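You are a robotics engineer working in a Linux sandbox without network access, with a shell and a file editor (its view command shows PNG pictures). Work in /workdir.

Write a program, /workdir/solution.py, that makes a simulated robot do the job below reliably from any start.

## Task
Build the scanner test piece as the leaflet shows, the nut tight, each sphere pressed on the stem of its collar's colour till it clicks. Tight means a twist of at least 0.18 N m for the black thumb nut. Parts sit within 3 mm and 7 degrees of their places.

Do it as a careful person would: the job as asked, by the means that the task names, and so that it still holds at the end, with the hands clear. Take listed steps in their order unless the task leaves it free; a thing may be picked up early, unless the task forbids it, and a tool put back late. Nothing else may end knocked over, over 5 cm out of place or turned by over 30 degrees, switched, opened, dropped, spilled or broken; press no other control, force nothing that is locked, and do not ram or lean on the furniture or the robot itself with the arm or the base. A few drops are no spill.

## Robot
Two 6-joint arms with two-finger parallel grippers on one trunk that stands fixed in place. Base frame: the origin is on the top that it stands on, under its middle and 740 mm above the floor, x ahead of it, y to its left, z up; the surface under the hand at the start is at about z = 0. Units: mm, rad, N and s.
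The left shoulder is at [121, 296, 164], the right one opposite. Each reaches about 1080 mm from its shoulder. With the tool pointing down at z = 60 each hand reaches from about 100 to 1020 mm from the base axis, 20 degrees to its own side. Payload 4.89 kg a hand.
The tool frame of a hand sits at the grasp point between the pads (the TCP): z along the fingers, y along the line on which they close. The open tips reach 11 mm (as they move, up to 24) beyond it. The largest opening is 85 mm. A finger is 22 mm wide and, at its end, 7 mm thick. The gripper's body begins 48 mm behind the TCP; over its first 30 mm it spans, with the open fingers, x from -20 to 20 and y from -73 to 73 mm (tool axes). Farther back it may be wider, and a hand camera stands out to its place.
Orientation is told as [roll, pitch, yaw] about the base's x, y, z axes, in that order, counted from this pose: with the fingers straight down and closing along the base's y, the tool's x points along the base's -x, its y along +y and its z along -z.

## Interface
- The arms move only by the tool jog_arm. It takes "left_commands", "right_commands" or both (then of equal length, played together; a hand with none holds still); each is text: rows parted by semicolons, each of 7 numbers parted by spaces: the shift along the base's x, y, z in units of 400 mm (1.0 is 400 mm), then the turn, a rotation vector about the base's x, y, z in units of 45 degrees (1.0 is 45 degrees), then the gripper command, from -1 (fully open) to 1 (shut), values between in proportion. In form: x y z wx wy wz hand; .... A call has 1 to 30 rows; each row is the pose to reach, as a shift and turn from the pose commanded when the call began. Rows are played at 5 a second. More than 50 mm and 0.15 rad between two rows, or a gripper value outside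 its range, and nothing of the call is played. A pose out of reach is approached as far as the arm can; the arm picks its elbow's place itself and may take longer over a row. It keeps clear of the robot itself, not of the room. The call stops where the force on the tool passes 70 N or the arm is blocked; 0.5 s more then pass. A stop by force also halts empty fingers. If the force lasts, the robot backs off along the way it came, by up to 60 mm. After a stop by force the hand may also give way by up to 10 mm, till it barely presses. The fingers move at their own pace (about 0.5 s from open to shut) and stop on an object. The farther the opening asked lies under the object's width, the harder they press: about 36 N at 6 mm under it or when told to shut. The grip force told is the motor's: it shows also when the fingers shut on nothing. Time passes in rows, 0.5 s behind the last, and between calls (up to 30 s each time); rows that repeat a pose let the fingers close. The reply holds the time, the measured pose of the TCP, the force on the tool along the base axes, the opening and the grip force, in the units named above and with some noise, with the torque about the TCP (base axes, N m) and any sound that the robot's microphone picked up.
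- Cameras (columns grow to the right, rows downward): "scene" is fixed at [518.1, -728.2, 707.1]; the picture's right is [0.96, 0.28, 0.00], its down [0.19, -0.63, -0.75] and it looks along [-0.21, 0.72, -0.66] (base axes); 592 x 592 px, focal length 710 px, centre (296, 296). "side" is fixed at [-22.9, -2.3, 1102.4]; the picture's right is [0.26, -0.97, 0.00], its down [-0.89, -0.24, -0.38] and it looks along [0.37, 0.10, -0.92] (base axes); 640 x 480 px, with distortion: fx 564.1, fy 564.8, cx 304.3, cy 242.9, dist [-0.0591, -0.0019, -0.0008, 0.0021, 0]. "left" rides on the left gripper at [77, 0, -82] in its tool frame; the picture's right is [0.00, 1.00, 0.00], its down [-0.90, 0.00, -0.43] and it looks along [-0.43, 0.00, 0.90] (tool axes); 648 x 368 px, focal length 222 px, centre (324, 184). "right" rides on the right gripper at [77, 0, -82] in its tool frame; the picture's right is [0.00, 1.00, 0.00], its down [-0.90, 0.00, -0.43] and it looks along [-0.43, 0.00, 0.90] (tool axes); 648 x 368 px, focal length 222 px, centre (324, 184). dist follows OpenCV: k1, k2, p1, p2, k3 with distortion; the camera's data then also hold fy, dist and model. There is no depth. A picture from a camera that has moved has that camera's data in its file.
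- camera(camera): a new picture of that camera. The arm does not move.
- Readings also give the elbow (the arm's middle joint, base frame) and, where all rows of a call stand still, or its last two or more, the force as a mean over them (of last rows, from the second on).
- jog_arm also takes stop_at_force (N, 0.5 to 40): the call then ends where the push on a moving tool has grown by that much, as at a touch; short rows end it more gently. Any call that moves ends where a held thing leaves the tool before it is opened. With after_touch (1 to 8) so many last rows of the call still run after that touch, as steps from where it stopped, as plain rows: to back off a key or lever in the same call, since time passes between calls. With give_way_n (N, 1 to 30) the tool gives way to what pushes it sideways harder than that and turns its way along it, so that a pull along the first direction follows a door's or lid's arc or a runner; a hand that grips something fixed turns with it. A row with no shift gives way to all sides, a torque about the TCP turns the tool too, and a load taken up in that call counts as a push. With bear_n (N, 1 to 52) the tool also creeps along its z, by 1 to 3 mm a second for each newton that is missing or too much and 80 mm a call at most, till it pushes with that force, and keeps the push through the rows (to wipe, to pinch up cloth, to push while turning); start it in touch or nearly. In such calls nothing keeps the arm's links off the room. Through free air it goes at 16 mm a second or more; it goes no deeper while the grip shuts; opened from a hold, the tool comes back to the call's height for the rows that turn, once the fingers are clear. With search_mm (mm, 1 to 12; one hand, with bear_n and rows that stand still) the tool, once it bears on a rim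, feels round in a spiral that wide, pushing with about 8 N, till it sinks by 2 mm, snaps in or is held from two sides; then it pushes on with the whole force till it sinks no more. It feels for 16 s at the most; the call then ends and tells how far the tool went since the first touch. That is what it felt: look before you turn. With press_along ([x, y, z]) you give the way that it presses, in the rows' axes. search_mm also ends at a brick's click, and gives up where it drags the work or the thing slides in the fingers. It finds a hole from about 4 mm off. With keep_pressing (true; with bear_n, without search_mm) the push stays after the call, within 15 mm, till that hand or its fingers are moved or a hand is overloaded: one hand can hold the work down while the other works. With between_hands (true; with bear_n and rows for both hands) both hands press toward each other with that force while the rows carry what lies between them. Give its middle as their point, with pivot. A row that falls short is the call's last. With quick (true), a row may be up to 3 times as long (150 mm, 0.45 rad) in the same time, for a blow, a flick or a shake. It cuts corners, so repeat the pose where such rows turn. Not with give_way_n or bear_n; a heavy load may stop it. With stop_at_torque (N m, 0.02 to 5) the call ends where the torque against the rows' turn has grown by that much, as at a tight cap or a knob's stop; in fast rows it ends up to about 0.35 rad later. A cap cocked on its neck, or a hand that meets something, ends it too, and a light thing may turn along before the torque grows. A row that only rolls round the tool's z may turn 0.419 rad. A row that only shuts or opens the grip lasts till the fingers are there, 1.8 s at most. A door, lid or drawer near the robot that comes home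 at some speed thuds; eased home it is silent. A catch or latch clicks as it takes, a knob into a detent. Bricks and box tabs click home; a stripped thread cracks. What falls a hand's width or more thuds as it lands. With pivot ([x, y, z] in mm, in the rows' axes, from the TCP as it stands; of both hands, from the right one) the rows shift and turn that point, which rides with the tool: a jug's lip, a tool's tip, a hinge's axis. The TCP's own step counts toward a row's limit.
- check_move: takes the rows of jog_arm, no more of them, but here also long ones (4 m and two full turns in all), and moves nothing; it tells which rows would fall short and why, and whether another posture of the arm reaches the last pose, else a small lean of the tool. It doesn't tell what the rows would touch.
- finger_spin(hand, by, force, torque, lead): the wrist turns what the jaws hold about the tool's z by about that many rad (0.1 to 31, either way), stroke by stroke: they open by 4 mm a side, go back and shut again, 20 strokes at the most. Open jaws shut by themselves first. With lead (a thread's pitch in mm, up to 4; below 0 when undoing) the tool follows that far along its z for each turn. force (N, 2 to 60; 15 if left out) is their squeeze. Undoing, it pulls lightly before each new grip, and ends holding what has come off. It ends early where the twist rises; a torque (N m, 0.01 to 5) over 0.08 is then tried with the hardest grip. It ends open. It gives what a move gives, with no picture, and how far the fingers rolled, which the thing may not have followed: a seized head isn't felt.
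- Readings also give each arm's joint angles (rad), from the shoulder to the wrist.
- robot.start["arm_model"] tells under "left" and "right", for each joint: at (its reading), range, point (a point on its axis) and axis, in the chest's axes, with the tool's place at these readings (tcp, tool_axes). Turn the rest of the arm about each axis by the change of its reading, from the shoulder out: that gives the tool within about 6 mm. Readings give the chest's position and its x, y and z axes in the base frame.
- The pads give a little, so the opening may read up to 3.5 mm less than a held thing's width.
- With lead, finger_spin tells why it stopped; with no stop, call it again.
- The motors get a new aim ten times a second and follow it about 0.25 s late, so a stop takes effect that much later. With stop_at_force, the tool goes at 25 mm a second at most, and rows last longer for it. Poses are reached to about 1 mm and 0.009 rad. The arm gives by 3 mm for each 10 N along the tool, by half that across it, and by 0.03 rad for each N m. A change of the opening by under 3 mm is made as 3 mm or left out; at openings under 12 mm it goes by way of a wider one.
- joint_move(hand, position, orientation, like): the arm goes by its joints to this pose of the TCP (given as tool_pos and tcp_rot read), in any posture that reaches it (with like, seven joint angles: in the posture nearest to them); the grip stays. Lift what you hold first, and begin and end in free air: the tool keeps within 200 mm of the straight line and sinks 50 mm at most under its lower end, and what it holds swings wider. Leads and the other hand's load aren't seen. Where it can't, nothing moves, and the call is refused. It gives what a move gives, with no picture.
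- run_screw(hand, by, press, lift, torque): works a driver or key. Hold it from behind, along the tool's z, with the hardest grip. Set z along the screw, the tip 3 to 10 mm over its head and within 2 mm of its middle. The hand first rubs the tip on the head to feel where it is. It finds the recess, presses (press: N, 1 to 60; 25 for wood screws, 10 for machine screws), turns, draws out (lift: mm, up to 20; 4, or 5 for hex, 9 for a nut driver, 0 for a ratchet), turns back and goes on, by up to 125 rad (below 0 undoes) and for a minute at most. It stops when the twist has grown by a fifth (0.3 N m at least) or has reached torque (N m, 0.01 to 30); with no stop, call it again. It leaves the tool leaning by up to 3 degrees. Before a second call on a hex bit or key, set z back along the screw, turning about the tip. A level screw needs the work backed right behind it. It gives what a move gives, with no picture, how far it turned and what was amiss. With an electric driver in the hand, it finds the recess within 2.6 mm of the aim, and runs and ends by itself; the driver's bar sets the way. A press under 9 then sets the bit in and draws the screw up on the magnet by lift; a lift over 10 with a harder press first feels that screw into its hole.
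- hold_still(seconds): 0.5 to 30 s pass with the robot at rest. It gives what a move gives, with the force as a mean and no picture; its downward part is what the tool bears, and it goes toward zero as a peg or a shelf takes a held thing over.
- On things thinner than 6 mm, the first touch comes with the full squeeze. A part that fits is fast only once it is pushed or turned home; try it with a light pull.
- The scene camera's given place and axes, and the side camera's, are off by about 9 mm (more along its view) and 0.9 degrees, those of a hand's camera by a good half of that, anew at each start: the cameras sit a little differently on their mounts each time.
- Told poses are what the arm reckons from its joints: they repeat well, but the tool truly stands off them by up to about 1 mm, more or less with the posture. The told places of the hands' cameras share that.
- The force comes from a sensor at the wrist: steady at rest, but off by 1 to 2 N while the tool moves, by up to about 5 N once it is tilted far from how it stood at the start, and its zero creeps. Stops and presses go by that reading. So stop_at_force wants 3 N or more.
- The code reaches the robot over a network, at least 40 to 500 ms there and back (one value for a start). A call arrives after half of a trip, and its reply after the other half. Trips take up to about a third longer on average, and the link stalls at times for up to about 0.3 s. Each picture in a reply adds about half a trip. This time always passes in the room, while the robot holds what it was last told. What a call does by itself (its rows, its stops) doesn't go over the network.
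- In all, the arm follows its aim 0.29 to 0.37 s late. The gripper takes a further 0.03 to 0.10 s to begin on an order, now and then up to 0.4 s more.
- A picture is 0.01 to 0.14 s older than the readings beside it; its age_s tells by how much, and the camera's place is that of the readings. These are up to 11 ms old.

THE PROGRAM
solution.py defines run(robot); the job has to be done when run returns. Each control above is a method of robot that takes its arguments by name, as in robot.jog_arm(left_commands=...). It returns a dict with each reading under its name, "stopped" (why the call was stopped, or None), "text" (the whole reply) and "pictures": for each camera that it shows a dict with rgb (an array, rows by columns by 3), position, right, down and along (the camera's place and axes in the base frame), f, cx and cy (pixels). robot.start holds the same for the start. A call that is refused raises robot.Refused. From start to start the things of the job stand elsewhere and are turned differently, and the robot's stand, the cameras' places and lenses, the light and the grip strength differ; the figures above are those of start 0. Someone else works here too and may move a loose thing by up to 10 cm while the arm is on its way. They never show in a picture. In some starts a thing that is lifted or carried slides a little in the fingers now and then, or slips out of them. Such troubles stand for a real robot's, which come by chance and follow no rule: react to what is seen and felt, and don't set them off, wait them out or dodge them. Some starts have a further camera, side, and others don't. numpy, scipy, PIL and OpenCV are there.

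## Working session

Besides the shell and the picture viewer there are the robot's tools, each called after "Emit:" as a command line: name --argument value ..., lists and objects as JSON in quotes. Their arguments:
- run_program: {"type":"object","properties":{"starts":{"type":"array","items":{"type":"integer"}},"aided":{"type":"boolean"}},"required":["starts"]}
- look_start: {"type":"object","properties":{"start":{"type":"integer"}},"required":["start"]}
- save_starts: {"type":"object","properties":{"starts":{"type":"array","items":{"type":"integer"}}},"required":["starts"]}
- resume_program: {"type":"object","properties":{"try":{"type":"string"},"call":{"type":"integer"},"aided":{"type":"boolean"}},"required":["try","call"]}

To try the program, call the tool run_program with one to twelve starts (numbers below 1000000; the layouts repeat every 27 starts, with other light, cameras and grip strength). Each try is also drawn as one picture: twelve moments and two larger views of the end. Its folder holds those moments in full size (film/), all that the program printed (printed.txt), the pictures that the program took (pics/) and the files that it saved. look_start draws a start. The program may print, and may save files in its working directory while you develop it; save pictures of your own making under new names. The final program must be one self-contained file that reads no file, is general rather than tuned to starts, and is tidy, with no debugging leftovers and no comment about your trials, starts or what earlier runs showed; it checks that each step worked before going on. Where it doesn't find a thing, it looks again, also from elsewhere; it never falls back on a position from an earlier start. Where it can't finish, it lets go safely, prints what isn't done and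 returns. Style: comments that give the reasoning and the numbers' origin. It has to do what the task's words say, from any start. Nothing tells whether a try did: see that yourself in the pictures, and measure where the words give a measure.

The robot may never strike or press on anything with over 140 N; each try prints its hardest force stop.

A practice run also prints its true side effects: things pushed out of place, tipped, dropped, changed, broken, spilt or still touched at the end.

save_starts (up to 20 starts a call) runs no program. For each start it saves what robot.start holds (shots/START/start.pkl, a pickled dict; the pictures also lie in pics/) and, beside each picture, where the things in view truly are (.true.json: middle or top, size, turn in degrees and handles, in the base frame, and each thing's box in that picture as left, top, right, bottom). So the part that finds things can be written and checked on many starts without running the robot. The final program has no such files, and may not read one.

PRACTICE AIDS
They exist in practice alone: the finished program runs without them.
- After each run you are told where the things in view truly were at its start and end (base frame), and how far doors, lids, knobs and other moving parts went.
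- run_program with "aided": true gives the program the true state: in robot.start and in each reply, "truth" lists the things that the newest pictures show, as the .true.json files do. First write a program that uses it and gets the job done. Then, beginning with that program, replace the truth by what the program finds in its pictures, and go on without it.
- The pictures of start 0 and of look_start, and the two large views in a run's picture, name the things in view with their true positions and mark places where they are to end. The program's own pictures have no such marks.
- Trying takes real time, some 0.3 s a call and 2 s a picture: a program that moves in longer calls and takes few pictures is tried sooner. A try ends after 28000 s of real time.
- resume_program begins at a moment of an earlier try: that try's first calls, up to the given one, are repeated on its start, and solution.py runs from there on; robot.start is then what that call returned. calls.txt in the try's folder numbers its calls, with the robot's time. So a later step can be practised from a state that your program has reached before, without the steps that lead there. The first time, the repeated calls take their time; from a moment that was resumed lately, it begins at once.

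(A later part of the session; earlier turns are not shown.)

Emit:
run_program --starts '[45,46,47,48,49,50,52,57,60,63,68,69]'

```text
start 45: the program ran to its end; ended at 837 s after 328 calls; force stops 0; side effects: none; picture: runs/018_start45/film.png
truly, at the start (base frame, mm): test piece base middle [295.0, 21.0, 35.0], turned -159.0 degrees; red stem middle [415.0, 257.0, 35.0], turned -175.0 degrees; yellow stem middle [383.0, 377.0, 44.0], turned -89.0 degrees; green stem middle [387.0, 215.0, 53.0], turned -89.0 degrees; blue stem middle [385.0, 323.0, 62.0], turned -89.0 degrees; large step plate middle [403.0, -344.0, 13.0], turned -78.0 degrees; medium step plate middle [292.0, -190.0, 13.0], turned -115.0 degrees; small step plate middle [204.0, -382.0, 13.0], turned 18.0 degrees; gauge cone middle [301.0, -351.0, 30.0], turned -40.0 degrees; red collar sphere middle [196.0, 251.0, 21.0], turned 169.0 degrees; yellow collar sphere middle [216.0, 388.0, 22.0], turned 71.0 degrees; green collar sphere middle [270.0, 256.0, 24.0], turned 59.0 degrees; blue collar sphere middle [177.0, 314.0, 32.0], turned -147.0 degrees; black thumb nut middle [231.0, -327.0, 17.0], turned 15.0 degrees; test piece leaflet middle [577.0, 20.0, 133.0], turned -92.0 degrees; sphere parts board middle [300.0, 294.0, 12.0], turned -89.0 degrees
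truly, at the end (base frame, mm): test piece base middle [295.0, 21.0, 35.0], turned -159.0 degrees; red stem middle [177.0, 34.0, 50.0], turned 126.0 degrees; yellow stem middle [373.0, 110.0, 59.0], turned -128.0 degrees; green stem middle [217.0, -69.0, 68.0], turned -127.0 degrees; blue stem middle [413.0, 7.0, 77.0], turned -127.0 degrees; large step plate middle [327.0, 34.0, 28.0], turned 21.0 degrees; medium step plate middle [327.0, 34.0, 38.0], turned -68.0 degrees; small step plate middle [327.0, 33.0, 48.0], turned -69.0 degrees; gauge cone middle [250.0, 3.0, 45.0], turned 26.0 degrees; red collar sphere middle [177.0, 34.0, 86.0], turned 69.0 degrees; yellow collar sphere middle [373.0, 110.0, 107.0], turned 105.0 degrees; green collar sphere middle [217.0, -69.0, 127.0], turned 64.0 degrees; blue collar sphere middle [413.0, 7.0, 148.0], turned 144.0 degrees; black thumb nut middle [327.0, 33.0, 61.0], turned 118.0 degrees; sphere parts board middle [300.0, 294.0, 12.0], turned -89.0 degrees; gauge parts board middle [319.0, -269.0, 4.0], turned -92.0 degrees
Once more: the fingers missed the thumb nut.
The test piece is built.

start 46: the program ran to its end; ended at 762 s after 325 calls; force stops 0; side effects: none; picture: runs/018_start46/film.png
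truly, at the start (base frame, mm): test piece base middle [305.0, -35.0, 35.0], turned 19.0 degrees; red stem middle [388.0, 199.0, 35.0], turned -10.0 degrees; yellow stem middle [412.0, 315.0, 44.0], turned -85.0 degrees; green stem middle [425.0, 153.0, 53.0], turned -85.0 degrees; blue stem middle [416.0, 261.0, 62.0], turned -85.0 degrees; large step plate middle [260.0, -278.0, 13.0], turned -61.0 degrees; medium step plate middle [486.0, -447.0, 11.0], turned 1.0 degrees; small step plate middle [238.0, -390.0, 13.0], turned 34.0 degrees; gauge cone middle [452.0, -293.0, 30.0], turned -63.0 degrees; red collar sphere middle [267.0, 321.0, 20.0], turned 87.0 degrees; yellow collar sphere middle [289.0, 274.0, 22.0], turned 123.0 degrees; green collar sphere middle [335.0, 330.0, 24.0], turned -100.0 degrees; blue collar sphere middle [335.0, 205.0, 32.0], turned -140.0 degrees; black thumb nut middle [343.0, -258.0, 17.0], turned 136.0 degrees; test piece leaflet middle [621.0, -91.0, 133.0], turned -92.0 degrees; sphere parts board middle [333.0, 227.0, 12.0], turned -85.0 degrees
truly, at the end (base frame, mm): test piece base middle [305.0, -35.0, 35.0], turned 19.0 degrees; red stem middle [422.0, -53.0, 50.0], turned -37.0 degrees; yellow stem middle [224.0, -122.0, 59.0], turned -157.0 degrees; green stem middle [386.0, 51.0, 68.0], turned -96.0 degrees; blue stem middle [188.0, -18.0, 77.0], turned -128.0 degrees; large step plate middle [272.0, -47.0, 28.0], turned 19.0 degrees; medium step plate middle [272.0, -47.0, 38.0], turned 109.0 degrees; small step plate middle [272.0, -47.0, 48.0], turned -70.0 degrees; gauge cone middle [350.0, -20.0, 45.0], turned -28.0 degrees; red collar sphere middle [422.0, -53.0, 86.0], turned 83.0 degrees; yellow collar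 sphere middle [224.0, -122.0, 107.0], turned 48.0 degrees; green collar sphere middle [386.0, 51.0, 127.0], turned 90.0 degrees; blue collar sphere middle [188.0, -18.0, 148.0], turned -165.0 degrees; black thumb nut middle [272.0, -47.0, 61.0], turned 145.0 degrees; gauge parts board middle [368.0, -329.0, 4.0], turned -89.0 degrees; sphere parts board middle [333.0, 227.0, 12.0], turned -85.0 degrees
The test piece is built.

start 47: the program ran to its end; ended at 784 s after 332 calls; force stops 0; side effects: none; picture: runs/018_start47/film.png
truly, at the start (base frame, mm): test piece base middle [284.0, -94.0, 35.0], turned 149.0 degrees; red stem middle [304.0, 81.0, 35.0], turned -134.0 degrees; yellow stem middle [396.0, 269.0, 44.0], turned -87.0 degrees; green stem middle [404.0, 108.0, 53.0], turned -87.0 degrees; blue stem middle [399.0, 215.0, 62.0], turned -87.0 degrees; large step plate middle [225.0, -313.0, 13.0], turned 161.0 degrees; medium step plate middle [317.0, -309.0, 13.0], turned -18.0 degrees; small step plate middle [384.0, -275.0, 13.0], turned 176.0 degrees; gauge cone middle [368.0, -460.0, 30.0], turned -135.0 degrees; red collar sphere middle [434.0, 174.0, 20.0], turned -29.0 degrees; yellow collar sphere middle [366.0, 149.0, 22.0], turned 165.0 degrees; green collar sphere middle [225.0, 103.0, 24.0], turned 139.0 degrees; blue collar sphere middle [216.0, 285.0, 32.0], turned -41.0 degrees; black thumb nut middle [452.0, -335.0, 12.0], turned 106.0 degrees; test piece leaflet middle [564.0, -90.0, 133.0], turned -90.0 degrees; gauge parts board middle [314.0, -370.0, 4.0], turned -90.0 degrees
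truly, at the end (base frame, mm): test piece base middle [284.0, -95.0, 35.0], turned 149.0 degrees; red stem middle [222.0, 7.0, 50.0], turned -150.0 degrees; yellow stem middle [402.0, -102.0, 59.0], turned -134.0 degrees; green stem middle [165.0, -87.0, 68.0], turned -118.0 degrees; blue stem middle [345.0, -196.0, 77.0], turned -129.0 degrees; large step plate middle [314.0, -112.0, 28.0], turned 148.0 degrees; medium step plate middle [314.0, -113.0, 38.0], turned 59.0 degrees; small step plate middle [314.0, -113.0, 48.0], turned -121.0 degrees; gauge cone middle [243.0, -70.0, 45.0], turned -61.0 degrees; red collar sphere middle [222.0, 7.0, 86.0], turned 71.0 degrees; yellow collar sphere middle [402.0, -102.0, 107.0], turned 62.0 degrees; green collar sphere middle [165.0, -87.0, 127.0], turned 67.0 degrees; blue collar sphere middle [345.0, -196.0, 148.0], turned -12.0 degrees; black thumb nut middle [314.0, -113.0, 61.0], turned -170.0 degrees; gauge parts board middle [314.0, -370.0, 4.0], turned -90.0 degrees; sphere parts board middle [315.0, 184.0, 12.0], turned -87.0 degrees
The test piece is built.

start 48: the program ran to its end; ended at 736 s after 324 calls; force stops 0; side effects: none; picture: runs/018_start48/film.png
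truly, at the start (base frame, mm): test piece base middle [289.0, -19.0, 35.0], turned -176.0 degrees; red stem middle [330.0, 343.0, 35.0], turned -85.0 degrees; yellow stem middle [404.0, 319.0, 44.0], turned -89.0 degrees; green stem middle [406.0, 157.0, 53.0], turned -89.0 degrees; blue stem middle [405.0, 265.0, 62.0], turned -89.0 degrees; large step plate middle [341.0, -250.0, 13.0], turned 47.0 degrees; medium step plate middle [297.0, -375.0, 13.0], turned 142.0 degrees; small step plate middle [426.0, -236.0, 13.0], turned 87.0 degrees; gauge cone middle [216.0, -409.0, 30.0], turned -60.0 degrees; red collar sphere middle [334.0, 423.0, 12.0], turned 35.0 degrees; yellow collar sphere middle [303.0, 238.0, 22.0], turned -120.0 degrees; green collar sphere middle [496.0, 283.0, 16.0], turned -156.0 degrees; blue collar sphere middle [207.0, 144.0, 32.0], turned -59.0 degrees; test piece leaflet middle [580.0, -48.0, 133.0], turned -92.0 degrees; sphere parts board middle [320.0, 237.0, 12.0], turned -89.0 degrees; gauge parts board middle [309.0, -328.0, 4.0], turned -88.0 degrees
truly, at the end (base frame, mm): test piece base middle [289.0, -19.0, 35.0], turned -176.0 degrees; red stem middle [180.0, 29.0, 50.0], turned -157.0 degrees; yellow stem middle [390.0, 43.0, 59.0], turned -130.0 degrees; green stem middle [188.0, -81.0, 68.0], turned -130.0 degrees; blue stem middle [397.0, -67.0, 77.0], turned -130.0 degrees; large step plate middle [324.0, -17.0, 28.0], turned 94.0 degrees; medium step plate middle [324.0, -17.0, 38.0], turned -176.0 degrees; small step plate middle [324.0, -17.0, 48.0], turned 94.0 degrees; gauge cone middle [241.0, -22.0, 45.0], turned -161.0 degrees; red collar sphere middle [180.0, 29.0, 86.0], turned 83.0 degrees; yellow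 collar sphere middle [390.0, 43.0, 107.0], turned 98.0 degrees; green collar sphere middle [188.0, -81.0, 127.0], turned 52.0 degrees; blue collar sphere middle [397.0, -67.0, 148.0], turned -40.0 degrees; black thumb nut middle [324.0, -17.0, 61.0], turned -75.0 degrees; gauge parts board middle [309.0, -328.0, 4.0], turned -88.0 degrees; sphere parts board middle [320.0, 236.0, 12.0], turned -89.0 degrees
The test piece is built.

start 49: the program ran to its end; ended at 987 s after 387 calls; force stops 0; side effects: none; picture: runs/018_start49/film.png
truly, at the start (base frame, mm): test piece base middle [243.0, 1.0, 35.0], turned -11.0 degrees; red stem middle [313.0, 419.0, 35.0], turned 37.0 degrees; yellow stem middle [378.0, 389.0, 44.0], turned -91.0 degrees; green stem middle [376.0, 227.0, 53.0], turned -91.0 degrees; blue stem middle [377.0, 335.0, 62.0], turned -91.0 degrees; large step plate middle [345.0, -178.0, 13.0], turned 147.0 degrees; medium step plate middle [208.0, -369.0, 13.0], turned 76.0 degrees; small step plate middle [409.0, -393.0, 10.0], turned -43.0 degrees; gauge cone middle [430.0, -327.0, 30.0], turned -109.0 degrees; red collar sphere middle [216.0, 398.0, 20.0], turned 83.0 degrees; yellow collar sphere middle [409.0, 502.0, 14.0], turned -100.0 degrees; green collar sphere middle [260.0, 248.0, 24.0], turned -4.0 degrees; blue collar sphere middle [239.0, 309.0, 32.0], turned -81.0 degrees; black thumb nut middle [174.0, -289.0, 12.0], turned 168.0 degrees; test piece leaflet middle [569.0, 26.0, 133.0], turned -89.0 degrees; gauge parts board middle [313.0, -272.0, 4.0], turned -86.0 degrees
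truly, at the end (base frame, mm): test piece base middle [243.0, 0.0, 35.0], turned -10.0 degrees; red stem middle [336.0, -73.0, 50.0], turned -33.0 degrees; yellow stem middle [130.0, -35.0, 59.0], turned -162.0 degrees; green stem middle [356.0, 35.0, 68.0], turned -121.0 degrees; blue stem middle [150.0, 73.0, 77.0], turned -146.0 degrees; large step plate middle [209.0, 7.0, 28.0], turned 169.0 degrees; medium step plate middle [208.0, 7.0, 38.0], turned 169.0 degrees; small step plate middle [209.0, 7.0, 48.0], turned 79.0 degrees; gauge cone middle [290.0, -9.0, 45.0], turned -61.0 degrees; red collar sphere middle [336.0, -73.0, 86.0], turned 76.0 degrees; yellow collar sphere middle [130.0, -35.0, 107.0], turned -122.0 degrees; green collar sphere middle [356.0, 35.0, 127.0], turned 91.0 degrees; blue collar sphere middle [150.0, 73.0, 148.0], turned -77.0 degrees; black thumb nut middle [208.0, 6.0, 61.0], turned 39.0 degrees; sphere parts board middle [292.0, 309.0, 12.0], turned -91.0 degrees; gauge parts board middle [313.0, -272.0, 4.0], turned -86.0 degrees
The test piece is built.

start 50: the program ran to its end; ended at 857 s after 324 calls; force stops 0; side effects: none; picture: runs/018_start50/film.png
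truly, at the start (base frame, mm): test piece base middle [302.0, -5.0, 35.0], turned 178.0 degrees; red stem middle [236.0, 213.0, 35.0], turned -143.0 degrees; yellow stem middle [449.0, 371.0, 44.0], turned -90.0 degrees; green stem middle [449.0, 209.0, 53.0], turned -90.0 degrees; blue stem middle [449.0, 317.0, 62.0], turned -90.0 degrees; large step plate middle [419.0, -375.0, 13.0], turned -106.0 degrees; medium step plate middle [303.0, -164.0, 13.0], turned -139.0 degrees; small step plate middle [498.0, -265.0, 12.0], turned -159.0 degrees; gauge cone middle [254.0, -376.0, 30.0], turned 31.0 degrees; red collar sphere middle [375.0, 200.0, 20.0], turned 166.0 degrees; yellow collar sphere middle [357.0, 482.0, 14.0], turned -88.0 degrees; green collar sphere middle [253.0, 364.0, 24.0], turned -98.0 degrees; blue collar sphere middle [269.0, 268.0, 32.0], turned -53.0 degrees; black thumb nut middle [337.0, -312.0, 17.0], turned -101.0 degrees; test piece leaflet middle [608.0, 62.0, 133.0], turned -90.0 degrees; gauge parts board middle [364.0, -270.0, 4.0], turned -90.0 degrees
truly, at the end (base frame, mm): test piece base middle [301.0, -6.0, 35.0], turned 178.0 degrees; red stem middle [198.0, 53.0, 50.0], turned -176.0 degrees; yellow stem middle [408.0, 45.0, 59.0], turned -137.0 degrees; green stem middle [194.0, -56.0, 68.0], turned -138.0 degrees; blue stem middle [404.0, -65.0, 77.0], turned -137.0 degrees; large step plate middle [336.0, -7.0, 28.0], turned -92.0 degrees; medium step plate middle [336.0, -7.0, 38.0], turned -92.0 degrees; small step plate middle [336.0, -7.0, 48.0], turned -92.0 degrees; gauge cone middle [253.0, -4.0, 45.0], turned 4.0 degrees; red collar sphere middle [198.0, 53.0, 86.0], turned 12.0 degrees; yellow collar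 sphere middle [408.0, 45.0, 107.0], turned -94.0 degrees; green collar sphere middle [194.0, -56.0, 127.0], turned 37.0 degrees; blue collar sphere middle [404.0, -65.0, 148.0], turned -40.0 degrees; black thumb nut middle [336.0, -7.0, 61.0], turned -85.0 degrees; sphere parts board middle [364.0, 290.0, 12.0], turned -90.0 degrees; gauge parts board middle [364.0, -270.0, 4.0], turned -90.0 degrees
The test piece is built.

start 52: the program ran to its end; ended at 788 s after 316 calls; force stops 0; side effects: none; picture: runs/018_start52/film.png
truly, at the start (base frame, mm): test piece base middle [382.0, -44.0, 35.0], turned 97.0 degrees; red stem middle [345.0, 230.0, 35.0], turned 34.0 degrees; yellow stem middle [455.0, 312.0, 44.0], turned -93.0 degrees; green stem middle [446.0, 150.0, 53.0], turned -93.0 degrees; blue stem middle [452.0, 258.0, 62.0], turned -93.0 degrees; large step plate middle [392.0, -298.0, 13.0], turned 7.0 degrees; medium step plate middle [302.0, -238.0, 13.0], turned 8.0 degrees; small step plate middle [483.0, -236.0, 13.0], turned -60.0 degrees; gauge cone middle [480.0, -441.0, 30.0], turned -146.0 degrees; red collar sphere middle [411.0, 158.0, 20.0], turned -8.0 degrees; yellow collar sphere middle [276.0, 328.0, 22.0], turned -135.0 degrees; green collar sphere middle [399.0, 222.0, 24.0], turned -31.0 degrees; blue collar sphere middle [344.0, 158.0, 32.0], turned -65.0 degrees; black thumb nut middle [226.0, -252.0, 12.0], turned 97.0 degrees; test piece leaflet middle [626.0, -11.0, 133.0], turned -89.0 degrees; sphere parts board middle [366.0, 236.0, 12.0], turned -93.0 degrees
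truly, at the end (base frame, mm): test piece base middle [382.0, -44.0, 35.0], turned 97.0 degrees; red stem middle [425.0, 66.0, 50.0], turned 11.0 degrees; yellow stem middle [449.0, -143.0, 59.0], turned -144.0 degrees; green stem middle [315.0, 54.0, 68.0], turned -116.0 degrees; blue stem middle [340.0, -155.0, 77.0], turned -146.0 degrees; large step plate middle [386.0, -79.0, 28.0], turned 7.0 degrees; medium step plate middle [386.0, -79.0, 38.0], turned 7.0 degrees; small step plate middle [386.0, -79.0, 48.0], turned 7.0 degrees; gauge cone middle [376.0, 3.0, 45.0], turned -82.0 degrees; red collar sphere middle [425.0, 66.0, 86.0], turned 130.0 degrees; yellow collar sphere middle [449.0, -143.0, 107.0], turned 81.0 degrees; green collar sphere middle [315.0, 54.0, 127.0], turned 124.0 degrees; blue collar sphere middle [340.0, -155.0, 148.0], turned -28.0 degrees; black thumb nut middle [386.0, -79.0, 61.0], turned 175.0 degrees; gauge parts board middle [363.0, -328.0, 4.0], turned -90.0 degrees; sphere parts board middle [366.0, 236.0, 12.0], turned -93.0 degrees
The test piece is built.

start 57: the program ran to its end; ended at 858 s after 330 calls; force stops 0; side effects: none; picture: runs/018_start57/film.png
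truly, at the start (base frame, mm): test piece base middle [252.0, 30.0, 35.0], turned -25.0 degrees; red stem middle [227.0, 207.0, 35.0], turned -51.0 degrees; yellow stem middle [349.0, 371.0, 44.0], turned -90.0 degrees; green stem middle [349.0, 209.0, 53.0], turned -90.0 degrees; blue stem middle [349.0, 317.0, 62.0], turned -90.0 degrees; large step plate middle [255.0, -343.0, 13.0], turned -10.0 degrees; medium step plate middle [263.0, -232.0, 13.0], turned -112.0 degrees; small step plate middle [364.0, -360.0, 11.0], turned 60.0 degrees; gauge cone middle [181.0, -337.0, 30.0], turned 168.0 degrees; red collar sphere middle [147.0, 225.0, 20.0], turned 85.0 degrees; yellow collar sphere middle [517.0, 334.0, 14.0], turned -35.0 degrees; green collar sphere middle [280.0, 385.0, 24.0], turned -98.0 degrees; blue collar sphere middle [191.0, 536.0, 18.0], turned -4.0 degrees; black thumb nut middle [184.0, -150.0, 17.0], turned -134.0 degrees; test piece leaflet middle [526.0, -2.0, 133.0], turned -91.0 degrees; sphere parts board middle [264.0, 290.0, 12.0], turned -90.0 degrees
truly, at the end (base frame, mm): test piece base middle [251.0, 29.0, 35.0], turned -25.0 degrees; red stem middle [323.0, -65.0, 50.0], turned -82.0 degrees; yellow stem middle [133.0, 24.0, 59.0], turned -174.0 degrees; green stem middle [370.0, 35.0, 68.0], turned -114.0 degrees; blue stem middle [179.0, 123.0, 77.0], turned -145.0 degrees; large step plate middle [220.0, 44.0, 28.0], turned 66.0 degrees; medium step plate middle [220.0, 44.0, 38.0], turned -24.0 degrees; small step plate middle [220.0, 44.0, 48.0], turned 155.0 degrees; gauge cone middle [295.0, 9.0, 45.0], turned -141.0 degrees; red collar sphere middle [323.0, -65.0, 86.0], turned 48.0 degrees; yellow collar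 sphere middle [133.0, 24.0, 107.0], turned 172.0 degrees; green collar sphere middle [370.0, 35.0, 127.0], turned 80.0 degrees; blue collar sphere middle [179.0, 123.0, 148.0], turned -49.0 degrees; black thumb nut middle [220.0, 44.0, 61.0], turned -141.0 degrees; sphere parts board middle [264.0, 290.0, 12.0], turned -90.0 degrees; gauge parts board middle [235.0, -246.0, 4.0], turned -87.0 degrees
Once more: the green sphere is no longer where it was.
The test piece is built.

start 60: the program ran to its end; ended at 769 s after 333 calls; force stops 0; side effects: none; picture: runs/018_start60/film.png
truly, at the start (base frame, mm): test piece base middle [335.0, 109.0, 35.0], turned -112.0 degrees; red stem middle [434.0, 389.0, 35.0], turned -51.0 degrees; yellow stem middle [453.0, 474.0, 44.0], turned -94.0 degrees; green stem middle [441.0, 312.0, 53.0], turned -94.0 degrees; blue stem middle [449.0, 420.0, 62.0], turned -94.0 degrees; large step plate middle [466.0, -287.0, 12.0], turned -16.0 degrees; medium step plate middle [259.0, -161.0, 13.0], turned 82.0 degrees; small step plate middle [399.0, -102.0, 13.0], turned 115.0 degrees; gauge cone middle [349.0, -212.0, 30.0], turned 38.0 degrees; red collar sphere middle [329.0, 500.0, 20.0], turned -56.0 degrees; yellow collar sphere middle [276.0, 487.0, 22.0], turned 143.0 degrees; green collar sphere middle [400.0, 370.0, 24.0], turned -29.0 degrees; blue collar sphere middle [285.0, 338.0, 32.0], turned -109.0 degrees; black thumb nut middle [331.0, -121.0, 17.0], turned -138.0 degrees; test piece leaflet middle [628.0, 76.0, 133.0], turned -88.0 degrees; gauge parts board middle [364.0, -170.0, 4.0], turned -90.0 degrees
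truly, at the end (base frame, mm): test piece base middle [335.0, 109.0, 35.0], turned -112.0 degrees; red stem middle [244.0, 33.0, 50.0], turned -125.0 degrees; yellow stem middle [324.0, 227.0, 59.0], turned -132.0 degrees; green stem middle [346.0, -9.0, 68.0], turned -146.0 degrees; blue stem middle [426.0, 185.0, 77.0], turned -131.0 degrees; large step plate middle [348.0, 142.0, 28.0], turned 68.0 degrees; medium step plate middle [349.0, 141.0, 38.0], turned 67.0 degrees; small step plate middle [348.0, 141.0, 48.0], turned 157.0 degrees; gauge cone middle [317.0, 65.0, 45.0], turned 76.0 degrees; red collar sphere middle [244.0, 33.0, 86.0], turned 68.0 degrees; yellow collar sphere middle [324.0, 227.0, 107.0], turned 90.0 degrees; green collar sphere middle [346.0, -9.0, 127.0], turned 154.0 degrees; blue collar sphere middle [426.0, 185.0, 148.0], turned -71.0 degrees; black thumb nut middle [348.0, 141.0, 61.0], turned -141.0 degrees; sphere parts board middle [362.0, 399.0, 12.0], turned -94.0 degrees; gauge parts board middle [364.0, -170.0, 4.0], turned -90.0 degrees
The test piece is built.

start 63: the program ran to its end; ended at 765 s after 328 calls; force stops 0; side effects: none; picture: runs/018_start63/film.png
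truly, at the start (base frame, mm): test piece base middle [270.0, 84.0, 35.0], turned 164.0 degrees; red stem middle [306.0, 428.0, 35.0], turned -119.0 degrees; yellow stem middle [399.0, 421.0, 44.0], turned -90.0 degrees; green stem middle [399.0, 259.0, 53.0], turned -90.0 degrees; blue stem middle [399.0, 367.0, 62.0], turned -90.0 degrees; large step plate middle [352.0, -297.0, 13.0], turned -109.0 degrees; medium step plate middle [193.0, -304.0, 13.0], turned 13.0 degrees; small step plate middle [375.0, -137.0, 13.0], turned -134.0 degrees; gauge cone middle [196.0, -215.0, 30.0], turned -59.0 degrees; red collar sphere middle [535.0, 301.0, 12.0], turned 80.0 degrees; yellow collar sphere middle [383.0, 477.0, 14.0], turned 26.0 degrees; green collar sphere middle [347.0, 371.0, 24.0], turned -160.0 degrees; blue collar sphere middle [279.0, 271.0, 32.0], turned 8.0 degrees; black thumb nut middle [277.0, -345.0, 17.0], turned -135.0 degrees; test piece leaflet middle [569.0, 23.0, 133.0], turned -92.0 degrees; sphere parts board middle [314.0, 340.0, 12.0], turned -90.0 degrees
truly, at the end (base frame, mm): test piece base middle [270.0, 84.0, 35.0], turned 163.0 degrees; red stem middle [184.0, 166.0, 50.0], turned 164.0 degrees; yellow stem middle [386.0, 107.0, 59.0], turned -136.0 degrees; green stem middle [153.0, 61.0, 68.0], turned -136.0 degrees; blue stem middle [355.0, 1.0, 77.0], turned -137.0 degrees; large step plate middle [303.0, 74.0, 28.0], turned -16.0 degrees; medium step plate middle [303.0, 74.0, 38.0], turned 74.0 degrees; small step plate middle [303.0, 74.0, 48.0], turned -106.0 degrees; gauge cone middle [223.0, 98.0, 45.0], turned -105.0 degrees; red collar sphere middle [184.0, 166.0, 86.0], turned -114.0 degrees; yellow collar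 sphere middle [386.0, 107.0, 107.0], turned 75.0 degrees; green collar sphere middle [153.0, 61.0, 127.0], turned 60.0 degrees; blue collar sphere middle [355.0, 1.0, 148.0], turned 36.0 degrees; black thumb nut middle [303.0, 74.0, 61.0], turned -87.0 degrees; sphere parts board middle [314.0, 340.0, 12.0], turned -90.0 degrees; gauge parts board middle [307.0, -255.0, 4.0], turned -86.0 degrees
The test piece is built.

start 68: the program ran to its end; ended at 731 s after 316 calls; force stops 0; side effects: none; picture: runs/018_start68/film.png
truly, at the start (base frame, mm): test piece base middle [365.0, -84.0, 35.0], turned 90.0 degrees; red stem middle [368.0, 200.0, 35.0], turned 174.0 degrees; yellow stem middle [402.0, 279.0, 44.0], turned -89.0 degrees; green stem middle [405.0, 117.0, 53.0], turned -89.0 degrees; blue stem middle [403.0, 225.0, 62.0], turned -89.0 degrees; large step plate middle [379.0, -489.0, 12.0], turned 21.0 degrees; medium step plate middle [211.0, -329.0, 13.0], turned -129.0 degrees; small step plate middle [319.0, -289.0, 13.0], turned 45.0 degrees; gauge cone middle [422.0, -394.0, 30.0], turned 17.0 degrees; red collar sphere middle [210.0, 144.0, 20.0], turned -132.0 degrees; yellow collar sphere middle [274.0, 171.0, 22.0], turned 85.0 degrees; green collar sphere middle [268.0, 215.0, 24.0], turned -160.0 degrees; blue collar sphere middle [220.0, 308.0, 32.0], turned 140.0 degrees; black thumb nut middle [315.0, -420.0, 17.0], turned -119.0 degrees; test piece leaflet middle [569.0, -119.0, 133.0], turned -91.0 degrees; sphere parts board middle [318.0, 197.0, 12.0], turned -89.0 degrees
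truly, at the end (base frame, mm): test piece base middle [364.0, -85.0, 35.0], turned 89.0 degrees; red stem middle [421.0, 19.0, 50.0], turned 158.0 degrees; yellow stem middle [417.0, -191.0, 59.0], turned -135.0 degrees; green stem middle [311.0, 21.0, 68.0], turned -105.0 degrees; blue stem middle [307.0, -189.0, 77.0], turned -135.0 degrees; large step plate middle [363.0, -120.0, 28.0], turned 89.0 degrees; medium step plate middle [363.0, -120.0, 38.0], turned -91.0 degrees; small step plate middle [363.0, -119.0, 48.0], turned 89.0 degrees; gauge cone middle [365.0, -36.0, 45.0], turned 77.0 degrees; red collar sphere middle [421.0, 19.0, 86.0], turned 89.0 degrees; yellow collar sphere middle [417.0, -191.0, 107.0], turned 71.0 degrees; green collar sphere middle [311.0, 21.0, 127.0], turned 168.0 degrees; blue collar sphere middle [307.0, -189.0, 148.0], turned 168.0 degrees; black thumb nut middle [363.0, -120.0, 61.0], turned -85.0 degrees; gauge parts board middle [309.0, -364.0, 4.0], turned -95.0 degrees; sphere parts board middle [318.0, 197.0, 12.0], turned -89.0 degrees
The test piece is built.

start 69: the program ran to its end; ended at 745 s after 330 calls; force stops 0; side effects: none; picture: runs/018_start69/film.png
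truly, at the start (base frame, mm): test piece base middle [349.0, -80.0, 35.0], turned -94.0 degrees; red stem middle [462.0, 110.0, 35.0], turned -177.0 degrees; yellow stem middle [451.0, 290.0, 44.0], turned -97.0 degrees; green stem middle [430.0, 130.0, 53.0], turned -97.0 degrees; blue stem middle [444.0, 237.0, 62.0], turned -97.0 degrees; large step plate middle [468.0, -421.0, 13.0], turned -66.0 degrees; medium step plate middle [424.0, -278.0, 13.0], turned 51.0 degrees; small step plate middle [236.0, -327.0, 13.0], turned 49.0 degrees; gauge cone middle [361.0, -497.0, 27.0], turned -138.0 degrees; red collar sphere middle [396.0, 174.0, 20.0], turned 166.0 degrees; yellow collar sphere middle [428.0, 314.0, 22.0], turned 127.0 degrees; green collar sphere middle [366.0, 241.0, 25.0], turned 82.0 degrees; blue collar sphere middle [302.0, 206.0, 32.0], turned -63.0 degrees; black thumb nut middle [308.0, -263.0, 17.0], turned 53.0 degrees; test piece leaflet middle [626.0, -120.0, 133.0], turned -90.0 degrees; sphere parts board middle [356.0, 221.0, 12.0], turned -97.0 degrees
truly, at the end (base frame, mm): test piece base middle [348.0, -80.0, 35.0], turned -94.0 degrees; red stem middle [285.0, -180.0, 50.0], turned 147.0 degrees; yellow stem middle [301.0, 29.0, 59.0], turned -147.0 degrees; green stem middle [395.0, -189.0, 68.0], turned -132.0 degrees; blue stem middle [411.0, 21.0, 77.0], turned -117.0 degrees; large step plate middle [350.0, -45.0, 28.0], turned -4.0 degrees; medium step plate middle [351.0, -44.0, 38.0], turned 86.0 degrees; small step plate middle [350.0, -45.0, 48.0], turned -4.0 degrees; gauge cone middle [345.0, -128.0, 45.0], turned -50.0 degrees; red collar sphere middle [285.0, -180.0, 86.0], turned 44.0 degrees; yellow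 collar sphere middle [301.0, 29.0, 107.0], turned 41.0 degrees; green collar sphere middle [395.0, -189.0, 127.0], turned 68.0 degrees; blue collar sphere middle [411.0, 21.0, 148.0], turned -22.0 degrees; black thumb nut middle [351.0, -45.0, 61.0], turned 52.0 degrees; gauge parts board middle [364.0, -370.0, 4.0], turned -90.0 degrees; sphere parts board middle [356.0, 221.0, 12.0], turned -97.0 degrees
Once more: the large step plate cannot be set in as it is held.
The large step plate slipped out of the fingers.
The test piece is built.
```

```bash
cd /workdir && python3 dev/sum.py 018 | head -150 && wc -l src/*.py
```

```text
== 018_start45
   82 185s hold small step plate right True 7.9 pitch -45 across -7.0 depth 5.0 open 46 lean 39
   108 235s TROUBLE the fingers missed the thumb nut
   172 522s in hand red stem 0.41 [ 0.16 -0.19 13.79] [ 0.04 -1.29  0.  ] [0.08 0.41]
   238 646s hold red sphere left True 9.67 pitch -90 across 3.0 depth 3.5 open 39 lean 18
   248 668s stem False 0.54 [ 0.2   0.34 -0.03]
   260 691s hold yellow sphere left True 7.35 pitch 60 across -7.0 depth 3.5 open 44 lean 26
   291 758s stem False 0.5 [ 0.    0.98 -0.06]
== 018_start46
   38 61s recognise blue sphere [0.16 0.07] False
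   38 61s recognise blue sphere [0.16 0.07] False
   66 151s lower 7 [0.16 0.03 0.04] [ 0.2 -0.3  1. ] large step plate
   74 162s inspect medium step plate 0.75 [ 485.3 -448.    11.6] tilt 15.7 [-1.22  1.36  3.86]
   92 194s hold small step plate right True 7.59 pitch -45 across -5.0 depth 5.0 open 46 lean 29
== 018_start47
   64 131s pregrasp medium step plate 0.36 [ 0.02  0.04 -1.74] 0.06
   119 226s set thumb nut 2 0.3 [ 0.14  0.3  -0.92] 2.8
   167 459s lower 7 [-0.29  0.37 15.28] [-0.6 -0.3  0.1] red stem
   169 463s lower 9 [-0.09  0.37 -0.02] [-1.3 -0.3  0.6] red stem
   286 687s stem False 0.5 [ 0.1  -0.35 -0.  ]
   313 734s lower 7 [1.1  0.58 5.23] [ 0.3 -0.1  1.5] blue sphere
   315 737s lower 9 [0.9  0.18 5.13] [-0.1  0.7  1.5] blue sphere
   317 755s search [ 0.9   0.48 -0.57] [1.5 1.1 8.1]
== 018_start48
   38 57s recognise blue sphere [0.22 0.08 0.08 0.09] False
   103 199s hold thumb nut right True 8.41 pitch 60 across 5.0 depth 5.0 open 42 lean 33
   166 455s lower 7 [-0.07  1.06 14.68] [-0.2  1.9 -0.8] red stem
   168 459s lower 9 [ 0.13  1.16 -0.32] [-0.5  0.3  1.1] red stem
== 018_start49
   38 59s recognise blue sphere [0.19] False
   100 207s lower 7 [ 0.28 -0.49  7.39] [-0.4 -0.   0.4] small step plate
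   102 209s lower 9 [ 0.18 -0.49  7.29] [-0.5 -0.5  0.8] small step plate
   104 213s STOPPED stopped in row 2 (right hand): it sank and bears again, or is held from two sides; the commanded pose is now the measured one
   104 213s search [-0.32 -0.59  0.19] [-0.2  0.5  1.2]
   117 230s recognise thumb nut [0.1  0.16 0.   0.  ] False
   119 237s recognise thumb nut [0.1  0.16 0.  ] False
   121 243s recognise thumb nut [0.04 0.16 0.   0.09] False
   123 251s recognise thumb nut [0.01 0.04 0.16 0.   0.   0.09] False
   125 259s recognise thumb nut [0.01 0.   0.02 0.16 0.   0.  ] False
   127 267s recognise thumb nut [0.05 0.01 0.16 0.   0.   0.  ] False
   129 276s recognise thumb nut [0.01 0.   0.01 0.05 0.16 0.   0.  ] False
   131 287s recognise thumb nut [0.01 0.   0.01 0.05 0.16 0.   0.  ] False
   133 296s recognise thumb nut [0.02 0.01 0.05 0.01 0.16 0.  ] False
   ... 17 more
== 018_start50
   38 73s recognise blue sphere [0.08 0.1  0.15 0.09] False
   38 73s recognise blue sphere [0.08 0.1  0.15 0.09] False
   134 447s inspect cone 0.03 [ 264.  -357.    20.1] tilt 108.7 [ 9.75 19.35 -9.41]
   147 473s in hand cone 0.64 [-0.6  -0.28 -0.64] [-0.19  5.05 -0.03] [0.64 0.45]
   287 776s stem False 0.52 [-0.43  0.24 -0.  ]
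== 018_start52
   38 65s recognise large step plate [0.47 0.5  0.28 0.27 0.15 0.24 0.22 0.25] False
   133 414s pregrasp cone 0.76 [ 0.09  0.54 -1.62] 1.69
== 018_start57
   161 492s lower 7 [-0.82  0.26 13.37] [-2.1 -0.5  1.9] red stem
   163 494s lower 9 [-1.12  0.26 12.87] [-1.3  0.6 -1. ] red stem
   165 515s search [-3.32  1.06 -2.83] [10.7 -7.9  3. ]
   265 719s stem False 0.61 [-0.07 -0.21  0.02]
   281 754s TROUBLE the green sphere is no longer where it was
   294 782s stem False 0.42 [-0.72  0.22 -0.01]
   306 806s inspect blue sphere 0.66 [191.  537.5  18.4] tilt 67.2 [-1.23  1.28 -4.99]
   309 813s pregrasp blue sphere 0.65 [-0.23 -0.06  1.49] 3.52
   316 829s stem False 0.64 [-0.72  0.85 -0.06]
== 018_start60
   38 60s recognise blue sphere [0.29] False
   152 430s lower 7 [-0.59 -0.65 -1.92] [-0.5 -0.1  0. ] cone
   276 665s stem False 0.57 [-1.14  0.35 -0.04]
== 018_start63
   38 58s recognise blue sphere [0.16] False
   38 58s recognise blue sphere [0.16] False
   53 121s pregrasp large step plate 0.58 [ 0.15  0.31 -1.46] 0.26
   65 144s lower 7 [ 0.02 -0.32  0.13] [-0.3 -0.3  1.7] large step plate
   237 593s hold red sphere left True 7.06 pitch 60 across -7.0 depth 3.5 open 39 lean 26
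   271 668s stem False 0.75 [ 0.97 -0.24  0.12]
== 018_start68
== 018_start69
   48 103s STOPPED stopped in row 7 (right hand): the held thing left the tool; the commanded pose is now the measured one
   48 103s TROUBLE the large step plate cannot be set in as it is held
   57 114s pregrasp large step plate 0.55 [-0.    0.07 -1.72] 0.1
   93 175s pregrasp small step plate 0.65 [-0.65  0.74 -1.2 ] 3.76
   140 400s pregrasp cone 0.77 [ 0.17  0.24 -1.78] 0.39
   250 605s lower 7 [ 0.44 -0.13  3.79] [0.1 0.2 0.9] red sphere
   252 608s lower 9 [ 0.14 -0.33  2.89] [-0.3 -0.2 -0.8] red sphere
   293 678s stem False 0.47 [-0.08 -0.29  0.01]
  263 src/10_shapes.py
   87 src/15_kit.py
  374 src/30_arm.py
  420 src/40_vision.py
  210 src/50_plan.py
  558 src/60_job.py
 1912 total
```

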